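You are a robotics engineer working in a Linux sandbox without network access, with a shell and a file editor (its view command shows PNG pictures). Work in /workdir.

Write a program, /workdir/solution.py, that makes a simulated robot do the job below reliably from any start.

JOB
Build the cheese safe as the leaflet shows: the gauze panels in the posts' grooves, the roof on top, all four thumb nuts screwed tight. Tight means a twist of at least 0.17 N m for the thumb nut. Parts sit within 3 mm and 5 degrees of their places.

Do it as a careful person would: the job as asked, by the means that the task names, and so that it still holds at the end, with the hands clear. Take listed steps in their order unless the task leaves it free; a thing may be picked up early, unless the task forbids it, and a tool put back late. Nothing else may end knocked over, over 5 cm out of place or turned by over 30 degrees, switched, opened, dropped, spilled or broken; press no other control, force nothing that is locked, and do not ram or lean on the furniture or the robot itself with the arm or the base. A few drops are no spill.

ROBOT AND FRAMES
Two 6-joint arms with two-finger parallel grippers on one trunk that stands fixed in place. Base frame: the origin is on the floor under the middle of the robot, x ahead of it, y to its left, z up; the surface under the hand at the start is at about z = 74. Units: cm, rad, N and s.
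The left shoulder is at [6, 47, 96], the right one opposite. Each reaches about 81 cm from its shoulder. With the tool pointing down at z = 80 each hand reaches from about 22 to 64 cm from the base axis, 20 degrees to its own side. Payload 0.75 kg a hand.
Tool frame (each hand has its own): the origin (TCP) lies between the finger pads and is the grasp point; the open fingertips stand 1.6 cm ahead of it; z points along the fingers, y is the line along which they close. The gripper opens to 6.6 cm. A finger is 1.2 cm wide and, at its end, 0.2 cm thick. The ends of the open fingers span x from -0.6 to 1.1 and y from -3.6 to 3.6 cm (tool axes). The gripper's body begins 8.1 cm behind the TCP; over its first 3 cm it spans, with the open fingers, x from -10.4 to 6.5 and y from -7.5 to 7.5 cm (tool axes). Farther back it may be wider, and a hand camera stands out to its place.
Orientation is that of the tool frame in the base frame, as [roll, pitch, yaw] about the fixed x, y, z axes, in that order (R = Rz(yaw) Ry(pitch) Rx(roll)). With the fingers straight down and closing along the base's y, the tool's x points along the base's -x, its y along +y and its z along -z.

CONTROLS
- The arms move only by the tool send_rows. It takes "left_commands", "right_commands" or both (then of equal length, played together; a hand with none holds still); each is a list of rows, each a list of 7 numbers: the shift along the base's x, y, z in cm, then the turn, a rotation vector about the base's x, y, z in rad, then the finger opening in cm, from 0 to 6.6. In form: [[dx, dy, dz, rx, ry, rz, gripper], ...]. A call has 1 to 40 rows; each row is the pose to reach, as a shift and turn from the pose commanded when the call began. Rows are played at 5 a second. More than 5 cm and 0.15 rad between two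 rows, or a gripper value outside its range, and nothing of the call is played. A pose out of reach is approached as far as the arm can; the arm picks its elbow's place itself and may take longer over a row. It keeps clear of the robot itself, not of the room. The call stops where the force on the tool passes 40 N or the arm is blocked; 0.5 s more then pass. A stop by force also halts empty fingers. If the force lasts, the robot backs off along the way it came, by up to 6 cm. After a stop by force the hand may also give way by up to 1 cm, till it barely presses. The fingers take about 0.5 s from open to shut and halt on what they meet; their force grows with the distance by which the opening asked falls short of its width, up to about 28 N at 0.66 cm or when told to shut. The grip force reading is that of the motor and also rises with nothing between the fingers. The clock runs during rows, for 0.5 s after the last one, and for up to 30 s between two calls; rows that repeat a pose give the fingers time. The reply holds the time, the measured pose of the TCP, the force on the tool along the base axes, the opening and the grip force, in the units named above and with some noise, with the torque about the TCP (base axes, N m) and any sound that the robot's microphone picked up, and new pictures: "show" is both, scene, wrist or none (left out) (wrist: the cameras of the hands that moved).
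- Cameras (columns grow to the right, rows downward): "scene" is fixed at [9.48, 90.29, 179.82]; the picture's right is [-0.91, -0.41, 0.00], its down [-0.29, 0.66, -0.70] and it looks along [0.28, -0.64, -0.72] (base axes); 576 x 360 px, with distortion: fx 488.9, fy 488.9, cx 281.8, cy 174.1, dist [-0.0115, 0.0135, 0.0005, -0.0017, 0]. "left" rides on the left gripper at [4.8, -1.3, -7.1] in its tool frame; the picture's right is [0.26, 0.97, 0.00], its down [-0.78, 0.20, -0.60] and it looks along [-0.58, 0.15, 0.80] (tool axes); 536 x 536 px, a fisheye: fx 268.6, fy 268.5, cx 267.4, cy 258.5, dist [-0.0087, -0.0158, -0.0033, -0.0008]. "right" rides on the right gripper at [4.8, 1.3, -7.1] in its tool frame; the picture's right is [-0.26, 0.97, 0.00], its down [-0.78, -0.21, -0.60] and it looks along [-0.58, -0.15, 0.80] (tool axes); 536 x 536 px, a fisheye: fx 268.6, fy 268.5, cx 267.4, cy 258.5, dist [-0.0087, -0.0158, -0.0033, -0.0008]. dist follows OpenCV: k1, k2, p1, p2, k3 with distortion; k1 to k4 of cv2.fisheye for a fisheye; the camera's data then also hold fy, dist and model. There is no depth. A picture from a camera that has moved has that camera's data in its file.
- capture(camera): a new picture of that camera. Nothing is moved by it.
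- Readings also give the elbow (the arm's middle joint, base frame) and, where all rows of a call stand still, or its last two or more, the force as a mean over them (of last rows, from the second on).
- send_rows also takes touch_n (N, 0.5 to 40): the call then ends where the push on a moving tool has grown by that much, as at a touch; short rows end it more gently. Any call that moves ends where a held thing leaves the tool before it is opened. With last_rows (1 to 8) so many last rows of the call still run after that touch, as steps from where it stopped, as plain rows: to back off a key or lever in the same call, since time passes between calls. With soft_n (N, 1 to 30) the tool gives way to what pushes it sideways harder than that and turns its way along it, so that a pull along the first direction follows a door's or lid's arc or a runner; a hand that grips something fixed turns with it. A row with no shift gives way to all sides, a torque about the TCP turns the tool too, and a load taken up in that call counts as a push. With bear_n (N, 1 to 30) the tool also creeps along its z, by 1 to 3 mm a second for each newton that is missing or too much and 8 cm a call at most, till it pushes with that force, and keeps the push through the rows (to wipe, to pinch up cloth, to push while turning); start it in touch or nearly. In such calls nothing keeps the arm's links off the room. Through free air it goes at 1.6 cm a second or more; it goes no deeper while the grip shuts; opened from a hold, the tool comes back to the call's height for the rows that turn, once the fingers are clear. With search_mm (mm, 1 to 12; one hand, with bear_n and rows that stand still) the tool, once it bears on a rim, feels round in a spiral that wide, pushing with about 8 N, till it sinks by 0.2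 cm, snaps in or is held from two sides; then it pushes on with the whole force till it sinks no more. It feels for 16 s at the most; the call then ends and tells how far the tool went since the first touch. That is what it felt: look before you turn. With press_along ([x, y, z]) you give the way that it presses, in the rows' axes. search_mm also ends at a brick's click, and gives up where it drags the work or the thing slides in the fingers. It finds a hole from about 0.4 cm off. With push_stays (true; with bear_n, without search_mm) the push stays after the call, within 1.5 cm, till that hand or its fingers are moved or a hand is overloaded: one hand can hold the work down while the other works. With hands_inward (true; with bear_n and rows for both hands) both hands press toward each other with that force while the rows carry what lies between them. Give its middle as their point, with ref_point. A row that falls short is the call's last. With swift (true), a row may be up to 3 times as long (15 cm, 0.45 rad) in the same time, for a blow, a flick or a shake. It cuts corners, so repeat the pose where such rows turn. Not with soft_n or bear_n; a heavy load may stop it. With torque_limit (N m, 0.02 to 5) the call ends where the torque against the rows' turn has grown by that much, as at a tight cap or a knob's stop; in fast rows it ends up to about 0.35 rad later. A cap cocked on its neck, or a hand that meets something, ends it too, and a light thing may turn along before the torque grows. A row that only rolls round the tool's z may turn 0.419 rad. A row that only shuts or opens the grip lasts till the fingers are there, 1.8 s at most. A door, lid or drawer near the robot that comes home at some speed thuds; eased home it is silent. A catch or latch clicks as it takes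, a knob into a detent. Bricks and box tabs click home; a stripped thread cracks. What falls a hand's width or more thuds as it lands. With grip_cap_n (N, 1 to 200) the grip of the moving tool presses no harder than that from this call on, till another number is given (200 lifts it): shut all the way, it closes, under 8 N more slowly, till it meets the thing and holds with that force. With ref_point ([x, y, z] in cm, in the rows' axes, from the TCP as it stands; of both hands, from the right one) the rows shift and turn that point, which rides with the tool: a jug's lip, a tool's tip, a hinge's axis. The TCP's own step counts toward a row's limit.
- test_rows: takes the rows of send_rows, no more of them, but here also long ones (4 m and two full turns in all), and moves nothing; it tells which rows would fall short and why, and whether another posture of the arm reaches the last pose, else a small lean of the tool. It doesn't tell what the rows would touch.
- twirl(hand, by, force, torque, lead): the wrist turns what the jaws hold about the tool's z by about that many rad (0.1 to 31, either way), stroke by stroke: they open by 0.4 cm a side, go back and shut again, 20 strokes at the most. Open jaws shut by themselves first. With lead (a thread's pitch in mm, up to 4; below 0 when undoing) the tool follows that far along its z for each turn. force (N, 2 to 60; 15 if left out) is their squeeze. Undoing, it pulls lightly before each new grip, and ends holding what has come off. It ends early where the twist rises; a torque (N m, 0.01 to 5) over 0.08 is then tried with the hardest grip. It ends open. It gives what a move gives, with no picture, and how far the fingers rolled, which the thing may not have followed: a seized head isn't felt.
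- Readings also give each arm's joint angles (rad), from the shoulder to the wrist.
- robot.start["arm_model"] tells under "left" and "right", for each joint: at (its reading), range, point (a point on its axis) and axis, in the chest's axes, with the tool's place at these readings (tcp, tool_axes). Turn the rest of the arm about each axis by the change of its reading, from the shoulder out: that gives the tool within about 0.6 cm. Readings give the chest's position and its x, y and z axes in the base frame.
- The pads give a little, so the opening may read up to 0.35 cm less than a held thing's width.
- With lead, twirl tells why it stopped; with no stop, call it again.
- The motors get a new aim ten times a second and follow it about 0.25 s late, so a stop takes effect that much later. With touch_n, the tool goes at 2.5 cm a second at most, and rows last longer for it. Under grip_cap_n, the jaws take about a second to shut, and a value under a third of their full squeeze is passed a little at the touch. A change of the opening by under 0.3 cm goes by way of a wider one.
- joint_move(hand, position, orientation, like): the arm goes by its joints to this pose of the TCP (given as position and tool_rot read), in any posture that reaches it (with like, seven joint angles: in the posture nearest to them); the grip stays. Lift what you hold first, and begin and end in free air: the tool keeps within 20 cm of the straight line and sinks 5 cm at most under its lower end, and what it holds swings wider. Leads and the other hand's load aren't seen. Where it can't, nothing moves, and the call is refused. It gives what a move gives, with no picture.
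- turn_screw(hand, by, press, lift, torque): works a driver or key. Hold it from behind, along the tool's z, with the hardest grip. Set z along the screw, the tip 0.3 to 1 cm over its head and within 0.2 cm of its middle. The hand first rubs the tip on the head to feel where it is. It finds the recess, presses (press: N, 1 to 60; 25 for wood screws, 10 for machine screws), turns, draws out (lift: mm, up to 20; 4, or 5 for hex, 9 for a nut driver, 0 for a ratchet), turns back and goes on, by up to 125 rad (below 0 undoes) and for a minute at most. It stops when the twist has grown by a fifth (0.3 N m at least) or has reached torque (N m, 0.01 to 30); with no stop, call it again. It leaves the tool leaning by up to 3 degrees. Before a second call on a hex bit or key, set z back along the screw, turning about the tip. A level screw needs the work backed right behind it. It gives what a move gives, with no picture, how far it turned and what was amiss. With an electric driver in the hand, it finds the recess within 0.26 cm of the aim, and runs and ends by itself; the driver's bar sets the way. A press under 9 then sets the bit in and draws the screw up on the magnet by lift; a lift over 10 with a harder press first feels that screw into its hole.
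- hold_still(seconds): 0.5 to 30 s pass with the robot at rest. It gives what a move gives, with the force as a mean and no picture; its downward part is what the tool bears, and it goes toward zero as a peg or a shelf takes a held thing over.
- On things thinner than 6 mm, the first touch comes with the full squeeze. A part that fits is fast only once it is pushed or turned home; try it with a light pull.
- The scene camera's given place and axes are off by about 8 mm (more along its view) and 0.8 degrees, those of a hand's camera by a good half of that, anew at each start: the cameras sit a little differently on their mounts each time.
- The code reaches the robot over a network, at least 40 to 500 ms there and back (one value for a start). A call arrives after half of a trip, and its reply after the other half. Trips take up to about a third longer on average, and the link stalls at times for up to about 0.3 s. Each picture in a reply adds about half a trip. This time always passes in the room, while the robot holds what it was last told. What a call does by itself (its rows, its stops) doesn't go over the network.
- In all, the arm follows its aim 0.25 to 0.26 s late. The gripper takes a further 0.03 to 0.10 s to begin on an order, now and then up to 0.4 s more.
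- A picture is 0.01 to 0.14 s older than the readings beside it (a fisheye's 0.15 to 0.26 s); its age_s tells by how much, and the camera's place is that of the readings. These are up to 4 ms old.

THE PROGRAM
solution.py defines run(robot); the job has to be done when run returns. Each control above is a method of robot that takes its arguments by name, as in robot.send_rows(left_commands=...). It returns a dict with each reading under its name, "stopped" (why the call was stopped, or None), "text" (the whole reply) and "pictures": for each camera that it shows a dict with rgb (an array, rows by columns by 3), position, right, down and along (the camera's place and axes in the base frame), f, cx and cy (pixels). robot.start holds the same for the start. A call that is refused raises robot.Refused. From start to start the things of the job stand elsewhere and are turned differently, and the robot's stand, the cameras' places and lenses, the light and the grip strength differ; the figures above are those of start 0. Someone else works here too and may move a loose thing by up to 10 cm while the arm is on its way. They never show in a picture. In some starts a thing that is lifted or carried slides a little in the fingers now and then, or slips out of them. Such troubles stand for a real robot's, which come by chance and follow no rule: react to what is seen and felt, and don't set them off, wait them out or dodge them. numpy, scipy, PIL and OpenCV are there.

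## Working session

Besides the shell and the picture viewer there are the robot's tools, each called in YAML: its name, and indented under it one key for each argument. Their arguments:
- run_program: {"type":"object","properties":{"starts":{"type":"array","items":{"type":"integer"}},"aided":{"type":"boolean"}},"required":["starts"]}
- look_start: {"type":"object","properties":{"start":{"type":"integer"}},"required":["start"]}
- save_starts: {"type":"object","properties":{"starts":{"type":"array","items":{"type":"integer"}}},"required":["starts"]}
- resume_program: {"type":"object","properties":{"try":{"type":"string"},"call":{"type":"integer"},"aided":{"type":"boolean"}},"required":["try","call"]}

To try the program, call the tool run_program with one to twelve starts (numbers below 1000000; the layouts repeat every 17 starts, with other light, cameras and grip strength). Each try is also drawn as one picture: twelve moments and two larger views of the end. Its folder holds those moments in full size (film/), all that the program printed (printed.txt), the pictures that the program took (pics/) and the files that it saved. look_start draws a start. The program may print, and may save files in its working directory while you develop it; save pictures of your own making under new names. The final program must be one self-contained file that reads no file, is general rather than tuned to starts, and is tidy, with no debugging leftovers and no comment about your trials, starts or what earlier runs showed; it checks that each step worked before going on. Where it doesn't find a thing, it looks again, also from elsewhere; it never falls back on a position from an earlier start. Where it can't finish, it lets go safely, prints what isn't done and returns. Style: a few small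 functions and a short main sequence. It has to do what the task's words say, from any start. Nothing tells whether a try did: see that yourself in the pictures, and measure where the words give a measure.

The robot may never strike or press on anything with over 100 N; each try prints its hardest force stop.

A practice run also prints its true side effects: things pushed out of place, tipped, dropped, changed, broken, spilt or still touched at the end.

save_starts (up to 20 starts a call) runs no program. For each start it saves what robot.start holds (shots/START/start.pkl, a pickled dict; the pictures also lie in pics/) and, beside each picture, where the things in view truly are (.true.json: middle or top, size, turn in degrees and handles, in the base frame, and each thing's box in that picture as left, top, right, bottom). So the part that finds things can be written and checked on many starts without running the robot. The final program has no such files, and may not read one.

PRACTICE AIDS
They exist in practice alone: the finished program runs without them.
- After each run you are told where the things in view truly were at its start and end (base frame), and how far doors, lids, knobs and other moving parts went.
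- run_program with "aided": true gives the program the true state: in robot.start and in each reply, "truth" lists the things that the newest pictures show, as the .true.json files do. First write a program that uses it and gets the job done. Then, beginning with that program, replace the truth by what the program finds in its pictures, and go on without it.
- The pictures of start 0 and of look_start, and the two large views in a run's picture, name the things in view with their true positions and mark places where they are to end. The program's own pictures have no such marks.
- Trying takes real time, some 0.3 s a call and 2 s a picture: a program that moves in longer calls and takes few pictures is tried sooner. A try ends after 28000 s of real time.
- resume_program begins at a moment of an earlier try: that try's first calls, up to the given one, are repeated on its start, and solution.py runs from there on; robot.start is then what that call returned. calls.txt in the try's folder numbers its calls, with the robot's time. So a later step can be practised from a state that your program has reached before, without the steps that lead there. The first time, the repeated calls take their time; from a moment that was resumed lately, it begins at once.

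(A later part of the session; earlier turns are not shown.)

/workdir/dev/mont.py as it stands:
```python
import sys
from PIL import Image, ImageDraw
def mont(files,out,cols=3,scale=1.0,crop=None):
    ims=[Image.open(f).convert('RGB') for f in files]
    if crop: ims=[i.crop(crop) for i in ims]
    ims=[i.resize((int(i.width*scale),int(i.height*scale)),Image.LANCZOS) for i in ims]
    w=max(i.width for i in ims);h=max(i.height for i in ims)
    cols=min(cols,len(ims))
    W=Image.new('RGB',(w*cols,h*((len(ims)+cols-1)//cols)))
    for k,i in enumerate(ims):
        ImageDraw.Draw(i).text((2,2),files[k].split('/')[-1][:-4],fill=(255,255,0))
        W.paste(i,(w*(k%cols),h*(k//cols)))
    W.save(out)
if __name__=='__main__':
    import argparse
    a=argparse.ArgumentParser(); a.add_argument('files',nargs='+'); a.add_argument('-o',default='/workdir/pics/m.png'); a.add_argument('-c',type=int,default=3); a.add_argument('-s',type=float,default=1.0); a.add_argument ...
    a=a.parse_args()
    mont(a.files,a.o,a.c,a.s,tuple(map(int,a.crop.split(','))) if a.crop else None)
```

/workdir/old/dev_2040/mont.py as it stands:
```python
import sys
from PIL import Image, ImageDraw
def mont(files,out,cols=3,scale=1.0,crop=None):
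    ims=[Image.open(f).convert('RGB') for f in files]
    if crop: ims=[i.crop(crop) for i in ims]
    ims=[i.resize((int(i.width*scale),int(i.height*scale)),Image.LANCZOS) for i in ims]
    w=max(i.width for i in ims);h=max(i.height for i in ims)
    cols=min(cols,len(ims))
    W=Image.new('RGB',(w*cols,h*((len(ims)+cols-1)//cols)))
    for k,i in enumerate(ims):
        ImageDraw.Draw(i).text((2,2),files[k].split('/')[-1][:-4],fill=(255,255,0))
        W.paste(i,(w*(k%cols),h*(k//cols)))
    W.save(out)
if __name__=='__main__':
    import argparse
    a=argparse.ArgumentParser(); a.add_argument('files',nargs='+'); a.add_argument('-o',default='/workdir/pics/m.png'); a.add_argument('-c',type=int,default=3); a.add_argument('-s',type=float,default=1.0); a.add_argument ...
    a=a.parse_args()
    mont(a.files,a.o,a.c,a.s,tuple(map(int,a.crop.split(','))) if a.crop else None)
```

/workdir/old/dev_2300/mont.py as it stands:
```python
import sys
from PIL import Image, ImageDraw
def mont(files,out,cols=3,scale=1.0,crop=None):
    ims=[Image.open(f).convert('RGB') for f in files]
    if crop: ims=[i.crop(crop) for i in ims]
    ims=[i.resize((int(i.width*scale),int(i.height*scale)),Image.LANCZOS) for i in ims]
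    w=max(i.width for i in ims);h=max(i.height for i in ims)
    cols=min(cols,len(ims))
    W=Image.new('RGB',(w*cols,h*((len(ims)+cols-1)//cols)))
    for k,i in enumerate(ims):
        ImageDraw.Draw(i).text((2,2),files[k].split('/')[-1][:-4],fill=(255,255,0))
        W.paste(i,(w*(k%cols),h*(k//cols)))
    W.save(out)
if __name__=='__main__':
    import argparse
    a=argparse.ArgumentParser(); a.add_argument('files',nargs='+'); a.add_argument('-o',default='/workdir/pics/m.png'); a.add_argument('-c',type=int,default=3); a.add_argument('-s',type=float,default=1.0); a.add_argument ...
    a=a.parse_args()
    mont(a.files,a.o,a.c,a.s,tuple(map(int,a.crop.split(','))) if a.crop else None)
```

```bash
cd /workdir; grep -v '  view' runs/021_start60/trace.txt | cut -c1-420
```

```text
c0 t0 STATE 0
c0 t0 STATE 0
c0 t0 route panel 0.79 left lean 0.00 [47.09 17.34 75.96] True
c3 t175 pick panel left [-0.02 0.03 -0.02|-5 -1 1] 0.51
c5 t181 hover [-0.77 -1.47 12.59|-24 -5 160] lean 1.0 spread 0.07 [[-6.56, 0.01], [6.51, -0.05]] ['0.51', '0.33'] [8.9, -7.6, 5.1] ([([48.6, 17.0, 93.4], -75.0, 1)], [([47.8, 11.1, 81.0], 96.0, 0), ([46.6, 24.1, 81.0], -175.0, 0)])
c7 t193 latch 0.18 9 [-0.07 0.32 7.84|7 2 -2] lean 0.7 spread 0.06 [[-6.5, 0.13], [6.56, 0.37]] ['0.80', '0.67'] [0.8, -1.9, 4.2] ([([46.9, 17.6, 88.6], -84.0, 1)], [([47.6, 11.1, 81.1], 96.0, 2), ([46.4, 24.1, 81.1], -175.0, 2)])
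c8 t197 hover [-0.61 -1.07 10.94|7 -10 152] lean 0.8 spread -0.00 [[-6.49, -0.02], [6.51, -0.01]] ['0.35', '0.44'] [-19.4, 15.0, -6.6] ([([48.3, 17.1, 91.7], -76.0, 1)], [([47.8, 11.1, 81.0], 96.0, 0), ([46.6, 24.1, 81.0], -175.0, 0)])
c10 t208 latch -0.18 9 [-0.02 -0.13 7.80|6 -1 -1] lean 0.5 spread 0.08 [[-6.53, -0.07], [6.55, -0.06]] ['0.81', '0.29'] [-1.3, 0.8, 3.3] ([([47.4, 17.7, 88.6], -84.0, 1)], [([47.9, 11.2, 81.1], 95.0, 1), ([46.6, 24.1, 81.1], -174.0, 0)])
c11 t212 hover [-0.59 -1.10 10.93|9 -8 157] lean 0.6 spread 0.04 [[-6.49, -0.02], [6.54, -0.07]] ['0.33', '0.42'] [-14.1, 11.5, -4.5] ([([48.4, 17.1, 91.8], -75.0, 0)], [([47.8, 11.2, 81.0], 95.0, 0), ([46.6, 24.1, 81.0], -174.0, 0)])
c12 t221 latch 0.00 7 [0.05 -0.14 8.73|7 -0 25] lean 0.4 spread 0.06 [[-6.5, 0.0], [6.56, -0.06]] ['0.74', '0.36'] [-16.7, 13.5, -3.8] ([([47.4, 17.7, 89.6], -83.0, 1)], [([47.8, 10.9, 81.1], 96.0, 3), ([46.6, 24.1, 81.1], -174.0, 0)])
c13 t224 hover [-0.66 -1.21 11.12|2 -9 150] lean 0.4 spread 0.07 [[-6.51, -0.02], [6.55, -0.08]] ['0.38', '0.46'] [-17.7, 15.4, -6.0] ([([48.5, 17.1, 92.0], -76.0, 0)], [([47.8, 11.1, 81.0], 96.0, 0), ([46.6, 24.1, 81.0], -174.0, 0)])
c15 t236 latch 0.00 9 [0.05 0.01 7.98|4 1 -1] lean 0.3 spread 0.09 [[-6.52, 0.04], [6.56, -0.0]] ['0.75', '0.29'] [-2.4, 0.5, 2.9] ([([47.2, 17.7, 88.8], -84.0, 0)], [([47.8, 11.1, 81.0], 96.0, 0), ([46.6, 24.1, 81.1], -174.0, 0)])
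c16 t239 home [-0.11 -0.16 -0.06|-5 4 -9] lean 0.2 spread 0.06 [[-6.5, 0.0], [6.56, -0.09]] ['0.00', '0.39'] [9.4, -5.8, 14.5] ([([47.3, 17.6, 80.8], -84.0, 0)], [([47.9, 11.2, 81.1], 95.0, 0), ([46.6, 24.1, 81.1], -174.0, 0)])
c18 t244 placed [0.02 0.05 -0.00|0 3 -2] 0.70 307
c18 t244 STATE 18
c18 t244 route panel 0.86 left lean 0.00 [39.31  9.93 75.96] True
c21 t253 pick panel left [-0.01 0.03 0.06|-4 2 1] 0.47
c23 t260 hover [-0.75 -1.11 11.07|2 -11 120] lean 0.7 spread -0.01 [[-8.49, 0.01], [8.51, -0.04]] ['0.61', '0.00'] [3.5, -3.1, 6.2] ([([38.5, 9.1, 91.7], 13.0, 0)], [([47.9, 11.1, 81.0], 95.0, 0), ([31.0, 9.5, 81.0], 5.0, 0)])
c25 t271 latch 0.18 9 [-0.23 -0.13 8.10|-11 19 13] lean 0.5 spread -0.03 [[-8.47, -0.08], [8.5, 0.0]] ['0.16', '0.00'] [-1.9, 0.5, 3.1] ([([39.2, 10.2, 88.8], 6.0, 1)], [([47.9, 11.1, 81.1], 95.0, 0), ([30.8, 10.3, 81.2], 6.0, 8)])
c26 t276 hover [-0.76 -1.09 11.16|7 -12 111] lean 0.4 spread -0.02 [[-8.48, 0.06], [8.5, 0.0]] ['0.62', '0.00'] [-12.1, 17.0, -5.9] ([([38.5, 9.1, 91.9], 12.0, 1)], [([47.9, 11.1, 81.0], 95.0, 0), ([30.9, 9.5, 81.0], 6.0, 0)])
c28 t286 latch -0.18 9 [0.24 -0.18 8.08|5 -11 -4] lean 1.0 spread -0.00 [[-8.5, -0.12], [8.5, 0.0]] ['0.42', '0.00'] [3.0, -2.3, 5.8] ([([39.4, 10.1, 88.8], 5.0, 0)], [([47.9, 11.0, 81.1], 96.0, 1), ([30.9, 9.4, 81.1], 6.0, 1)])
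c29 t290 hover [-0.89 -1.15 11.11|3 10 113] lean 0.6 spread -0.02 [[-8.48, 0.06], [8.5, 0.0]] ['0.78', '0.00'] [-13.0, 18.1, -6.4] ([([38.5, 9.0, 91.9], 12.0, 1)], [([47.9, 11.1, 81.0], 96.0, 0), ([30.9, 9.5, 81.0], 5.0, 0)])
c30 t299 latch 0.00 7 [0.17 -0.05 9.05|-1 1 19] lean 0.5 spread 0.03 [[-8.53, 0.05], [8.5, 0.0]] ['0.36', '0.00'] [15.3, -16.5, 2.1] ([([39.4, 10.2, 89.9], 7.0, 0)], [([47.9, 11.1, 81.1], 96.0, 0), ([30.6, 9.5, 81.1], 6.0, 3)])
c31 t303 hover [-0.73 -1.06 11.07|5 5 115] lean 0.4 spread -0.03 [[-8.47, 0.06], [8.5, 0.0]] ['0.69', '0.00'] [-13.1, 17.5, -7.2] ([([38.7, 9.1, 91.9], 12.0, 0)], [([47.9, 11.1, 81.0], 96.0, 0), ([30.9, 9.5, 81.0], 6.0, 0)])
c33 t314 latch 0.00 9 [0.06 -0.07 8.11|0 -3 -2] lean 0.5 spread 0.00 [[-8.5, -0.04], [8.5, 0.0]] ['0.48', '0.33'] [1.3, -0.7, 5.0] ([([39.3, 10.2, 89.0], 5.0, 0)], [([47.9, 11.1, 81.1], 96.0, 0), ([30.9, 9.5, 81.1], 5.0, 1)])
c34 t318 home [0.17 -0.11 -0.04|-1 -10 -2] lean 0.8 spread 0.01 [[-8.51, -0.05], [8.5, 0.0]] ['0.89', '0.00'] [4.5, -5.6, 14.2] ([([39.4, 10.2, 80.8], 6.0, 0)], [([47.9, 11.1, 81.1], 96.0, 0), ([30.9, 9.5, 81.1], 5.0, 0)])
c36 t322 placed [0.00 -0.06 0.00|-1 -1 2] 0.71 277
c36 t322 STATE 36
c36 t322 route panel 0.82 left lean 0.00 [38.02 22.87 75.97] True
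c39 t332 pick panel left [-0.01 -0.01 -0.05|1 1 -0] 0.45
c41 t340 hover [-0.80 -1.19 11.33|-3 5 117] lean 0.4 spread 0.05 [[8.52, -0.03], [-8.53, -0.17]] ['0.51', '0.26'] [3.6, -1.5, 5.1] ([([38.8, 24.4, 92.2], 12.0, 0)], [([46.6, 24.1, 81.0], -174.0, 0), ([29.7, 22.4, 81.0], -85.0, 0)])
c43 t351 latch 0.18 9 [-0.01 0.12 8.10|-4 6 -1] lean 0.7 spread 0.09 [[8.59, 0.1], [-8.5, 0.0]] ['0.53', '1.00'] [2.1, -2.9, 5.4] ([([38.1, 23.1, 89.0], 5.0, 0)], [([46.6, 24.0, 81.1], -173.0, 1), ([29.6, 22.4, 81.1], -85.0, 1)])
c44 t355 hover [-0.80 -1.11 11.39|6 -2 114] lean 0.4 spread 0.12 [[8.6, -0.01], [-8.52, 0.15]] ['0.54', '0.31'] [9.3, -8.0, -0.4] ([([38.8, 24.4, 92.3], 12.0, 1)], [([46.6, 24.1, 81.0], -173.0, 0), ([29.6, 22.4, 81.0], -84.0, 0)])
c46 t366 latch -0.18 9 [0.04 -0.16 8.14|1 0 -2] lean 0.4 spread 0.08 [[8.58, -0.1], [-8.5, 0.0]] ['0.54', '0.00'] [3.0, -2.9, 4.7] ([([38.0, 23.4, 89.1], 5.0, 0)], [([46.6, 24.1, 81.1], -174.0, 0), ([29.6, 22.5, 81.1], -84.0, 0)])
c47 t370 hover [-0.68 -1.23 11.27|1 -1 109] lean 0.2 spread 0.15 [[8.6, -0.06], [-8.56, 0.09]] ['0.47', '0.29'] [6.6, -6.2, -1.0] ([([38.7, 24.5, 92.2], 12.0, 0)], [([46.6, 24.1, 81.0], -174.0, 0), ([29.6, 22.5, 81.0], -84.0, 0)])
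c48 t378 latch 0.00 7 [0.11 -0.27 8.87|-2 2 13] lean 0.3 spread 0.16 [[8.66, -0.1], [-8.5, -0.0]] ['0.57', '0.20'] [-12.0, 7.1, -3.0] ([([38.0, 23.4, 89.8], 6.0, 0)], [([46.8, 24.1, 81.1], -174.0, 2), ([29.6, 22.5, 81.1], -84.0, 0)])
c49 t382 hover [-0.72 -1.16 11.18|-0 -3 111] lean 0.4 spread 0.09 [[8.58, -0.08], [-8.51, -0.01]] ['0.49', '0.29'] [-11.2, 8.8, -4.3] ([([38.7, 24.4, 92.2], 12.0, 1)], [([46.6, 24.1, 81.0], -175.0, 0), ([29.6, 22.5, 81.0], -84.0, 0)])
c51 t394 latch 0.00 9 [-0.07 -0.02 8.10|-1 5 -2] lean 0.5 spread 0.08 [[8.58, -0.06], [-8.5, 0.0]] ['0.44', '0.33'] [2.7, -2.6, 6.2] ([([38.2, 23.2, 89.1], 5.0, 0)], [([46.6, 24.1, 81.0], -173.0, 0), ([29.6, 22.5, 81.0], -84.0, 0)])
c52 t398 home [-0.25 0.11 -0.23|2 26 -2] lean 1.8 spread 0.08 [[8.58, 0.1], [-8.5, 0.0]] ['0.45', '0.00'] [1.7, -1.8, 13.8] ([([38.2, 23.2, 80.8], 6.0, 0)], [([46.6, 24.0, 81.1], -173.0, 0), ([29.6, 22.4, 81.1], -85.0, 0)])
c54 t403 placed [0.03 -0.03 -0.00|-2 2 -0] 0.65 309
c54 t403 STATE 54
c54 t403 route panel 0.73 left lean 0.00 [30.22 15.56 75.96] True
c57 t413 pick panel left [-0.03 0.13 -0.02|1 -3 1] 0.48
c59 t419 hover [-0.75 -1.23 11.33|-2 -12 155] lean 0.5 spread -0.03 [[-6.51, 0.01], [6.46, 0.21]] ['0.86', '0.36'] [2.3, -2.2, 6.4] ([([28.9, 16.7, 92.3], -75.0, 0)], [([29.6, 22.4, 81.0], -85.0, 0), ([30.9, 9.5, 81.0], 5.0, 0)])
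c61 t430 latch 0.18 9 [-0.00 0.18 8.22|-8 -2 -4] lean 0.7 spread 0.04 [[-6.55, 0.09], [6.49, 0.19]] ['0.30', '0.75'] [1.5, -2.8, 5.9] ([([30.4, 16.0, 89.2], -84.0, 1)], [([29.7, 22.5, 81.1], -83.0, 0), ([31.0, 9.5, 81.1], 5.0, 1)])
c62 t435 hover [-0.67 -1.02 11.35|1 -6 154] lean 0.6 spread 0.11 [[-6.55, 0.07], [6.56, 0.12]] ['0.73', '0.50'] [6.4, -8.8, -0.7] ([([29.1, 16.6, 92.4], -75.0, 1)], [([29.7, 22.5, 81.0], -83.0, 0), ([30.9, 9.5, 81.0], 5.0, 0)])
c64 t446 latch -0.18 9 [-0.02 -0.13 8.09|-1 -2 -5] lean 0.7 spread 0.09 [[-6.56, -0.07], [6.52, -0.07]] ['0.35', '0.52'] [1.9, -2.7, 6.0] ([([30.1, 16.0, 89.1], -84.0, 1)], [([29.6, 22.5, 81.1], -84.0, 1), ([30.9, 9.5, 81.1], 6.0, 0)])
c65 t450 hover [-0.69 -1.05 11.38|9 -6 156] lean 0.7 spread 0.11 [[-6.54, 0.02], [6.57, 0.1]] ['0.80', '0.45'] [9.6, -12.7, 3.5] ([([29.1, 16.6, 92.4], -75.0, 1)], [([29.7, 22.5, 81.0], -84.0, 0), ([30.9, 9.5, 81.0], 6.0, 0)])
c66 t459 latch 0.00 7 [-0.00 -0.21 9.08|0 -0 25] lean 0.7 spread -0.26 [[-6.23, -0.03], [6.51, 0.03]] ['0.17', '0.65'] [8.0, -12.6, 1.0] ([([30.0, 16.0, 90.1], -83.0, 1)], [([29.6, 22.8, 81.1], -85.0, 4), ([30.9, 9.5, 81.0], 6.0, 0)])
c67 t463 hover [-0.76 -1.12 11.36|3 -4 156] lean 0.6 spread 0.08 [[-6.53, 0.03], [6.55, 0.1]] ['0.80', '0.43'] [9.4, -13.5, 1.4] ([([29.0, 16.6, 92.4], -75.0, 1)], [([29.7, 22.4, 81.0], -84.0, 0), ([30.9, 9.5, 81.0], 6.0, 0)])
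c69 t475 latch 0.00 9 [-0.10 -0.02 8.04|-1 1 -3] lean 0.7 spread 0.16 [[-6.64, 0.04], [6.52, 0.06]] ['0.37', '0.79'] [1.5, -1.0, 4.6] ([([30.2, 16.0, 89.1], -84.0, 1)], [([29.6, 22.5, 81.1], -84.0, 0), ([30.9, 9.5, 81.0], 5.0, 0)])
c70 t479 home [0.12 0.07 -0.21|3 -10 -2] lean 1.2 spread 0.07 [[-6.57, 0.02], [6.5, 0.0]] ['0.53', '0.00'] [0.1, 0.6, 9.2] ([([30.3, 15.9, 80.9], -84.0, 1)], [([29.7, 22.5, 81.0], -84.0, 0), ([30.9, 9.5, 81.1], 5.0, 0)])
c72 t483 placed [0.10 0.04 0.01|-4 7 3] 0.66 269
c72 t483 STATE 72
c72 t483 STATE 72
c72 t483 route roof 13.49 left lean 40.00 [38.64 16.42 85.77] True
c75 t492 pick roof left [0.09 -0.01 0.07|1 1 2] 1.74
c78 t505 at roof [-0.22 -0.08 2.79|4 -4 9] 2.87 in hand [-0.04 -0.04  2.83] lean 39 1.74 [0.6, -4.6, 2.3]
c80 t510 at roof [-0.02 -0.03 0.55|3 9 3] 0.67 in hand [ 0.   -0.07  2.83] lean 39 1.74 [0.2, -3.1, 3.0]
c82 t514 at roof [0.07 -0.03 -0.05|4 3 4] 0.01 in hand [ 0.   -0.04  2.83] lean 40 1.74 [0.5, -4.7, 9.0]
c84 t518 placed [-0.01 -0.02 -0.00|-3 0 8] 0.34 164
c84 t518 STATE 84
c84 t518 route nut 32.30 right lean 30.00 [35.82 10.6  86.73] False
c88 t530 pick nut right [-0.18 0.07 0.03|3 -2 3] 2.34
c90 t536 at nut [0.19 0.09 1.39|3 1 -1] 1.39 in hand [-0.11 -0.06  2.02] lean 30 2.34 [2.4, 3.4, 4.4]
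c91 t540 at nut [-0.03 -0.12 -0.09|-3 0 -1] -0.08 in hand [-0.11 -0.06  2.02] lean 30 2.34 [1.7, 4.6, 6.8]
c93 t544 placed [0.12 0.10 0.00|-0 -0 0] 0.47 68
c93 t544 route nut 10.58 left lean 0.00 [47.87 11.08 87.36] True
c97 t558 pick nut left [-0.03 0.11 0.04|-1 -4 -6] 2.23
c99 t562 at nut [-0.05 -0.06 1.70|-3 1 4] 1.70 in hand [-0.   -0.03  1.91] lean 0 2.23 [4.3, -5.3, 5.4]
c100 t566 at nut [-0.01 -0.03 -0.05|2 -3 -1] -0.04 in hand [-0.   -0.03  1.91] lean 0 2.23 [4.7, -4.9, 9.3]
c101 t569 first tz 0.02 q6 -2.839 lead6 -11 gap 2.23 33.10 tool [-0.07 -0.12  1.84] [-15.8, 15.6, 2.2] [([48.0, 11.0, 87.9], -47.0, 1)] [([38.9, 16.8, 87.7], 6.0, 0)] 
c103 t575 back tz 0.02 q6 2.850 lead6 0 gap 2.41 6.10 tool [-0.   -0.05  1.46] [3.3, -2.9, 0.5] [([47.9, 11.2, 87.9], -48.0, 0)] [([38.9, 16.9, 87.7], 6.0, 0)] 
c104 t579 fwd tz 0.02 q6 -2.838 lead6 -12 gap 2.30 7.50 tool [-0.05 -0.05  1.64] [-17.7, 15.9, -1.6] [([47.8, 11.2, 88.1], -1.0, 0)] [([38.8, 16.8, 87.8], 6.0, 1)] 
c105 t584 back tz -0.02 q6 2.850 lead6 -0 gap 2.35 6.40 tool [ 0.   -0.09  1.53] [13.4, -11.6, 2.5] [([47.9, 11.2, 87.8], 0.0, 0)] [([38.9, 16.8, 87.7], 6.0, 0)] 
c106 t588 fwd tz 0.08 q6 -2.833 lead6 -17 gap 2.28 8.60 tool [-0.03 -0.07  1.52] [3.2, -3.1, -0.4] [([47.8, 11.2, 87.8], 44.0, 0)] [([38.8, 16.8, 87.7], 6.0, 0)] 
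c107 t594 back tz -0.05 q6 2.844 lead6 6 gap 2.38 6.20 tool [ 0.07 -0.08  1.75] [-5.3, 4.9, 0.0] [([48.0, 11.2, 87.7], 44.0, 1)] [([38.9, 16.8, 87.7], 6.0, 0)] 
c108 t598 fwd tz -0.02 q6 -2.835 lead6 -15 gap 2.28 8.60 tool [ 0.01 -0.14  1.69] [10.8, -11.5, 2.0] [([47.8, 11.1, 87.7], 89.0, 0)] [([38.7, 16.7, 87.7], 6.0, 0)] 
c109 t603 back tz -0.02 q6 2.851 lead6 -1 gap 2.40 7.20 tool [-0.03  0.03  1.64] [1.2, -2.8, 0.1] [([47.9, 11.2, 87.6], 90.0, 0)] [([38.8, 16.8, 87.7], 6.0, 0)] 
c110 t607 fwd tz 0.02 q6 -2.837 lead6 -13 gap 2.26 8.40 tool [-0.05 -0.06  1.62] [-7.7, 7.3, 0.0] [([47.9, 11.1, 87.6], 134.0, 0)] [([38.8, 16.8, 87.7], 6.0, 0)] 
c111 t612 back tz 0.01 q6 2.848 lead6 2 gap 2.39 6.90 tool [ 0.07 -0.07  1.72] [7.7, -6.7, 2.1] [([48.0, 11.2, 87.6], 134.0, 1)] [([38.8, 16.7, 87.7], 6.0, 0)] 
c112 t616 fwd tz 0.06 q6 -2.844 lead6 -6 gap 2.25 9.10 tool [ 0.  -0.1  1.7] [-12.2, 10.5, -0.6] [([47.8, 11.1, 87.5], 179.0, 0)] [([38.7, 16.7, 87.7], 6.0, 0)] 
c113 t621 back tz -0.02 q6 2.852 lead6 -2 gap 2.35 7.00 tool [ 0.05 -0.05  1.72] [-6.2, 5.9, 0.3] [([47.9, 11.2, 87.5], 180.0, 1)] [([38.8, 16.8, 87.7], 6.0, 0)] 
c114 t626   STOP stopped in row 15 (left hand): the held thing left the tool; the commanded pose is now the measured one
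c114 t626 fwd tz 0.06 q6 -2.575 lead6 0 gap 1.42 1.00 tool [0.58 0.04 1.72] [-6.8, 5.9, -2.6] [([47.2, 11.3, 87.4], -54.0, 0)] [([38.2, 17.1, 87.7], 4.0, 0)] stopped in row 15 (left hand): the held thing left the tool; the commanded pose is now the measured 
c115 t628 back tz -0.02 q6 -1.009 lead6 9 gap 0.01 25.60 tool [0.38 0.34 1.46] [4.1, -2.3, 3.7] [([48.0, 9.9, 87.5], -52.0, 7)] [([38.9, 15.4, 88.9], 6.0, 7)] 
c116 t630 step tz -0.01 q6 -1.055 lead6 -5 gap 0.01 25.70 tool [0.38 0.34 1.44] [8.3, -5.4, 3.9] [([47.9, 9.9, 87.5], -52.0, 7)] [([38.8, 15.4, 88.9], 6.0, 7)] 
c117 t631 step tz 0.05 q6 -1.123 lead6 3 gap 0.01 26.00 tool [0.35 0.33 1.43] [12.8, -11.3, 5.9] [([47.9, 9.9, 87.5], -52.0, 7)] [([38.7, 15.4, 88.9], 6.0, 7)] 
c118 t633 step tz 0.01 q6 -1.183 lead6 3 gap 0.01 26.20 tool [0.32 0.33 1.4 ] [12.5, -10.4, 5.3] [([47.8, 9.9, 87.5], -51.0, 7)] [([38.7, 15.4, 88.8], 6.0, 7)] 
c119 t634 step tz -0.00 q6 -1.240 lead6 -0 gap 0.01 26.40 tool [0.29 0.31 1.4 ] [3.7, -2.7, 1.8] [([47.7, 9.9, 87.5], -51.0, 7)] [([38.5, 15.4, 88.7], 6.0, 7)] 
c120 t635 step tz 0.01 q6 -1.300 lead6 -0 gap 0.01 25.90 tool [0.27 0.31 1.38] [3.4, -1.2, 1.9] [([47.5, 10.0, 87.5], -51.0, 6)] [([38.3, 15.5, 88.5], 6.0, 6)] 
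c121 t637 step tz 0.03 q6 -1.362 lead6 2 gap 0.01 25.90 tool [0.25 0.32 1.38] [6.8, -4.9, 1.8] [([47.5, 10.0, 87.5], -51.0, 6)] [([38.3, 15.5, 88.5], 6.0, 6)] 
c122 t638 step tz 0.02 q6 -1.417 lead6 -3 gap 0.01 25.80 tool [0.26 0.31 1.37] [9.9, -7.6, 2.7] [([47.5, 10.0, 87.5], -51.0, 6)] [([38.3, 15.5, 88.5], 6.0, 6)] 
c123 t640 step tz 0.01 q6 -1.477 lead6 -3 gap 0.01 25.90 tool [0.28 0.31 1.38] [-1.9, 4.7, -2.2] [([47.5, 10.0, 87.5], -51.0, 6)] [([38.3, 15.5, 88.5], 6.0, 6)] 
c124 t641 step tz 0.01 q6 -1.540 lead6 0 gap 0.01 25.10 tool [0.24 0.35 1.41] [3.7, -1.6, 1.5] [([47.5, 10.0, 87.5], -51.0, 6)] [([38.3, 15.5, 88.5], 6.0, 6)] 
c125 t642 step tz 0.01 q6 -1.602 lead6 2 gap 0.01 25.70 tool [0.25 0.34 1.44] [-5.8, 7.4, -2.3] [([47.5, 10.0, 87.5], -51.0, 6)] [([38.3, 15.5, 88.5], 6.0, 6)] 
c126 t644 step tz 0.01 q6 -1.659 lead6 -1 gap 0.01 25.50 tool [0.27 0.34 1.45] [-3.8, 5.3, -2.0] [([47.5, 10.0, 87.5], -51.0, 6)] [([38.3, 15.5, 88.5], 6.0, 6)] 
c127 t645 step tz -0.01 q6 -1.720 lead6 -0 gap 0.01 25.30 tool [0.29 0.32 1.46] [0.5, 1.2, 0.2] [([47.4, 10.0, 87.5], -51.0, 6)] [([38.3, 15.5, 88.5], 6.0, 6)] 
c128 t647 step tz 0.03 q6 -1.778 lead6 -2 gap 0.01 25.90 tool [0.25 0.35 1.47] [-2.2, 3.6, -1.1] [([47.4, 10.0, 87.5], -51.0, 6)] [([38.3, 15.5, 88.5], 6.0, 6)] 
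c129 t648 step tz 0.05 q6 -1.840 lead6 0 gap 0.01 25.50 tool [0.28 0.32 1.47] [6.3, -3.9, 2.4] [([47.4, 10.0, 87.5], -51.0, 6)] [([38.3, 15.5, 88.5], 6.0, 6)] 
c131 t652 placed [0.05 -0.10 0.00|0 0 -0] 0.52 65
c131 t652 released tz -0.02 q6 -1.844 lead6 5 gap 3.89 0.00 tool [0.04 2.13 7.1 ] [-1.4, 2.2, -7.6] [([47.4, 10.0, 87.5], -52.0, 6)] [([38.2, 15.5, 88.5], 6.0, 6)] 
c131 t652 STATE 131
c131 t652 route nut 27.42 right lean 30.00 [35.38  9.6  86.76] False
c135 t668 pick nut right [-0.19 -0.06 -0.03|1 -6 -3] 2.25
c137 t673 at nut [0.11 -0.02 1.51|-0 -3 6] 1.51 in hand [-0.07 -0.13  2.07] lean 30 2.25 [2.1, 3.0, 4.9]
c138 t678 at nut [0.01 -0.14 0.29|15 -12 1] 0.31 in hand [-0.12 -0.17  2.03] lean 32 2.25 [2.1, 4.8, 8.7]
c140 t683 placed [0.00 0.00 0.00|0 -0 -0] 0.40 68
c140 t683 route nut 6.80 left lean 0.00 [46.03 22.77 87.38] True
c144 t698 pick nut left [-0.04 0.02 -0.03|-2 -1 -4] 2.30
c146 t702 at nut [-0.05 -0.22 1.56|3 -4 11] 1.57 in hand [ 0.02 -0.04  1.98] lean 0 2.30 [3.1, -2.9, 4.9]
c147 t706 at nut [0.24 -0.26 0.62|-7 -13 2] 0.64 in hand [ 0.02 -0.04  1.98] lean 0 2.25 [8.6, -6.2, 15.8]
c148 t709 at nut [-0.19 -0.11 1.49|6 6 -4] 1.50 in hand [ 0.02 -0.04  1.98] lean 0 2.25 [5.9, -4.3, -6.3]
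c149 t712 at nut [0.24 -0.14 0.64|-5 -11 0] 0.65 in hand [ 0.02 -0.04  1.98] lean 0 2.25 [6.7, -5.7, 18.2]
c150 t715 at nut [0.03 -0.10 1.62|-1 -2 -4] 1.62 in hand [ 0.02 -0.04  1.98] lean 0 2.25 [-2.0, 1.1, -8.7]
c151 t718 at nut [0.30 -0.04 0.67|-10 -13 6] 0.69 in hand [ 0.02 -0.04  1.98] lean 0 2.25 [7.2, -5.5, 19.3]
c152 t721 at nut [0.14 -0.07 1.46|3 -1 -0] 1.47 in hand [ 0.02 -0.04  1.98] lean 0 2.25 [-8.6, 6.7, -0.6]
c153 t725 at nut [0.22 -0.15 0.62|-7 -12 -1] 0.63 in hand [ 0.02 -0.04  1.98] lean 0 2.25 [7.0, -3.3, 18.0]
c154 t728 at nut [-0.01 -0.13 1.50|1 1 -2] 1.50 in hand [ 0.02 -0.04  1.98] lean 0 2.25 [-7.1, 4.4, 0.7]
c155 t731 at nut [0.35 -0.13 0.62|-8 -13 2] 0.63 in hand [ 0.02 -0.04  1.98] lean 0 2.25 [7.3, -5.2, 19.0]
c156 t734 at nut [-0.12 0.00 1.53|3 5 1] 1.54 in hand [ 0.02 -0.04  1.98] lean 0 2.25 [1.9, -0.3, -5.6]
c157 t737 at nut [0.16 0.04 0.67|-1 -15 -3] 0.68 in hand [ 0.02 -0.04  1.98] lean 0 2.25 [-0.9, 1.1, 15.9]
c158 t740 at nut [0.02 -0.00 1.36|-2 3 2] 1.36 in hand [ 0.02 -0.04  1.98] lean 0 2.25 [-14.5, 9.2, -2.8]
c159 t744 at nut [0.22 -0.04 0.64|-5 -16 5] 0.66 in hand [ 0.02 -0.04  1.98] lean 0 2.25 [7.2, -5.1, 18.3]
c160 t747 at nut [0.07 -0.05 1.53|1 -2 0] 1.53 in hand [ 0.02 -0.04  1.98] lean 0 2.25 [-10.8, 7.6, -1.4]
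c161 t750 at nut [0.36 0.07 0.64|-5 -11 3] 0.66 in hand [ 0.02 -0.04  1.98] lean 0 2.25 [7.3, -4.4, 18.8]
c162 t753 at nut [0.01 0.04 1.56|1 0 -2] 1.56 in hand [ 0.02 -0.04  1.98] lean 0 2.25 [-1.6, 1.9, -7.9]
c163 t757 at nut [0.21 -0.08 0.62|-6 -15 5] 0.64 in hand [ 0.02 -0.04  1.98] lean 0 2.25 [7.8, -4.5, 19.0]
c164 t760 at nut [-0.05 -0.03 1.41|1 -0 -0] 1.41 in hand [ 0.02 -0.04  1.98] lean 0 2.25 [-13.1, 8.6, -2.4]
c165 t763 at nut [0.33 -0.07 0.64|-7 -14 1] 0.65 in hand [ 0.02 -0.04  1.98] lean 0 2.25 [7.8, -6.1, 19.3]
```

View /workdir/runs/021_start60/film.png

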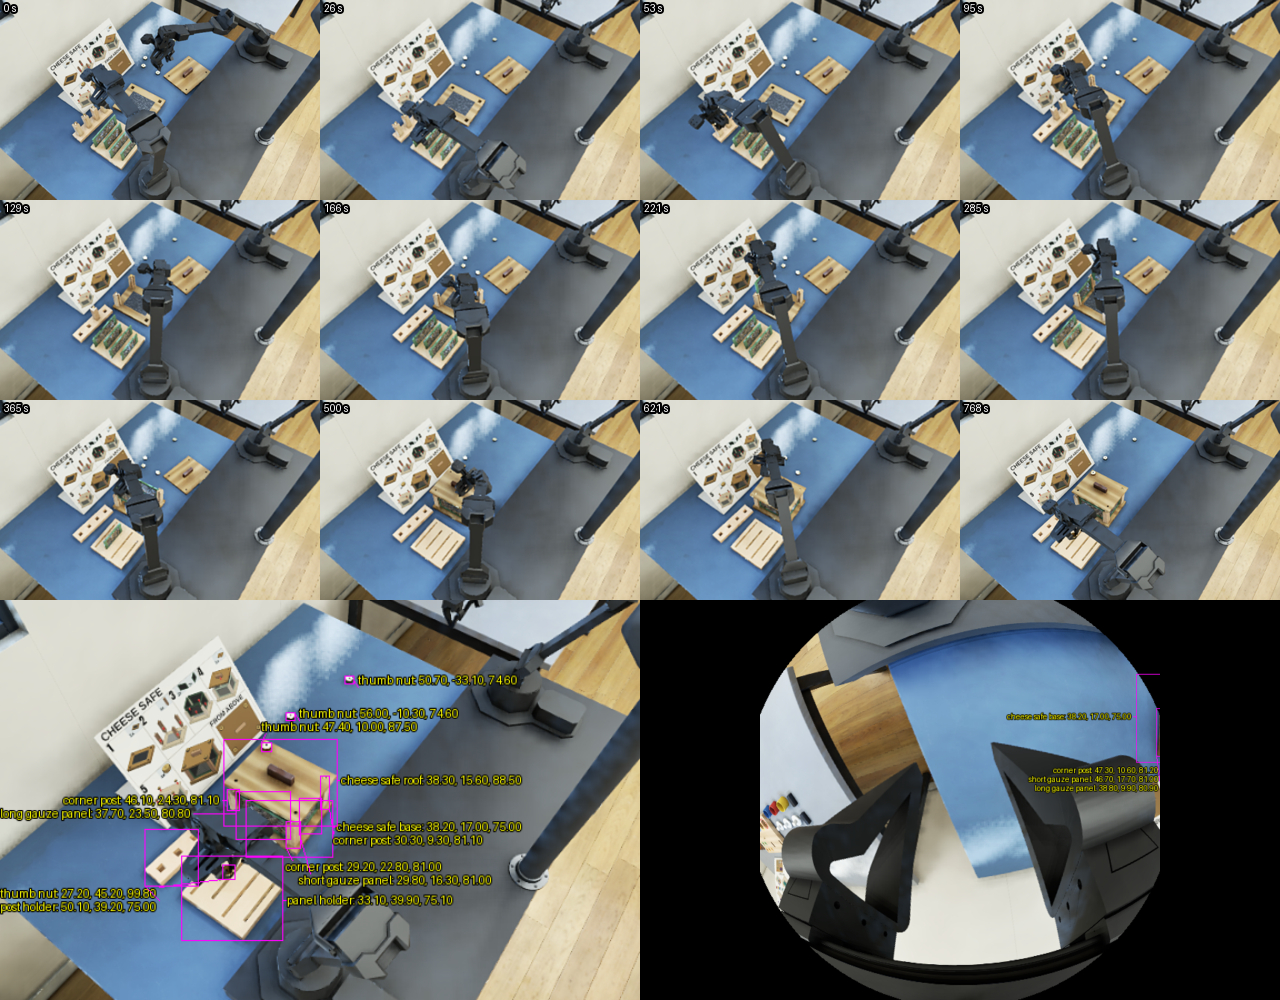

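```bash
cd /workdir
python3 dev/mont.py runs/021_start60/v025.jpg runs/021_start60/v028.jpg runs/021_start60/v061.jpg runs/021_start60/v066.jpg -c 2
```

```text
(no output)
```

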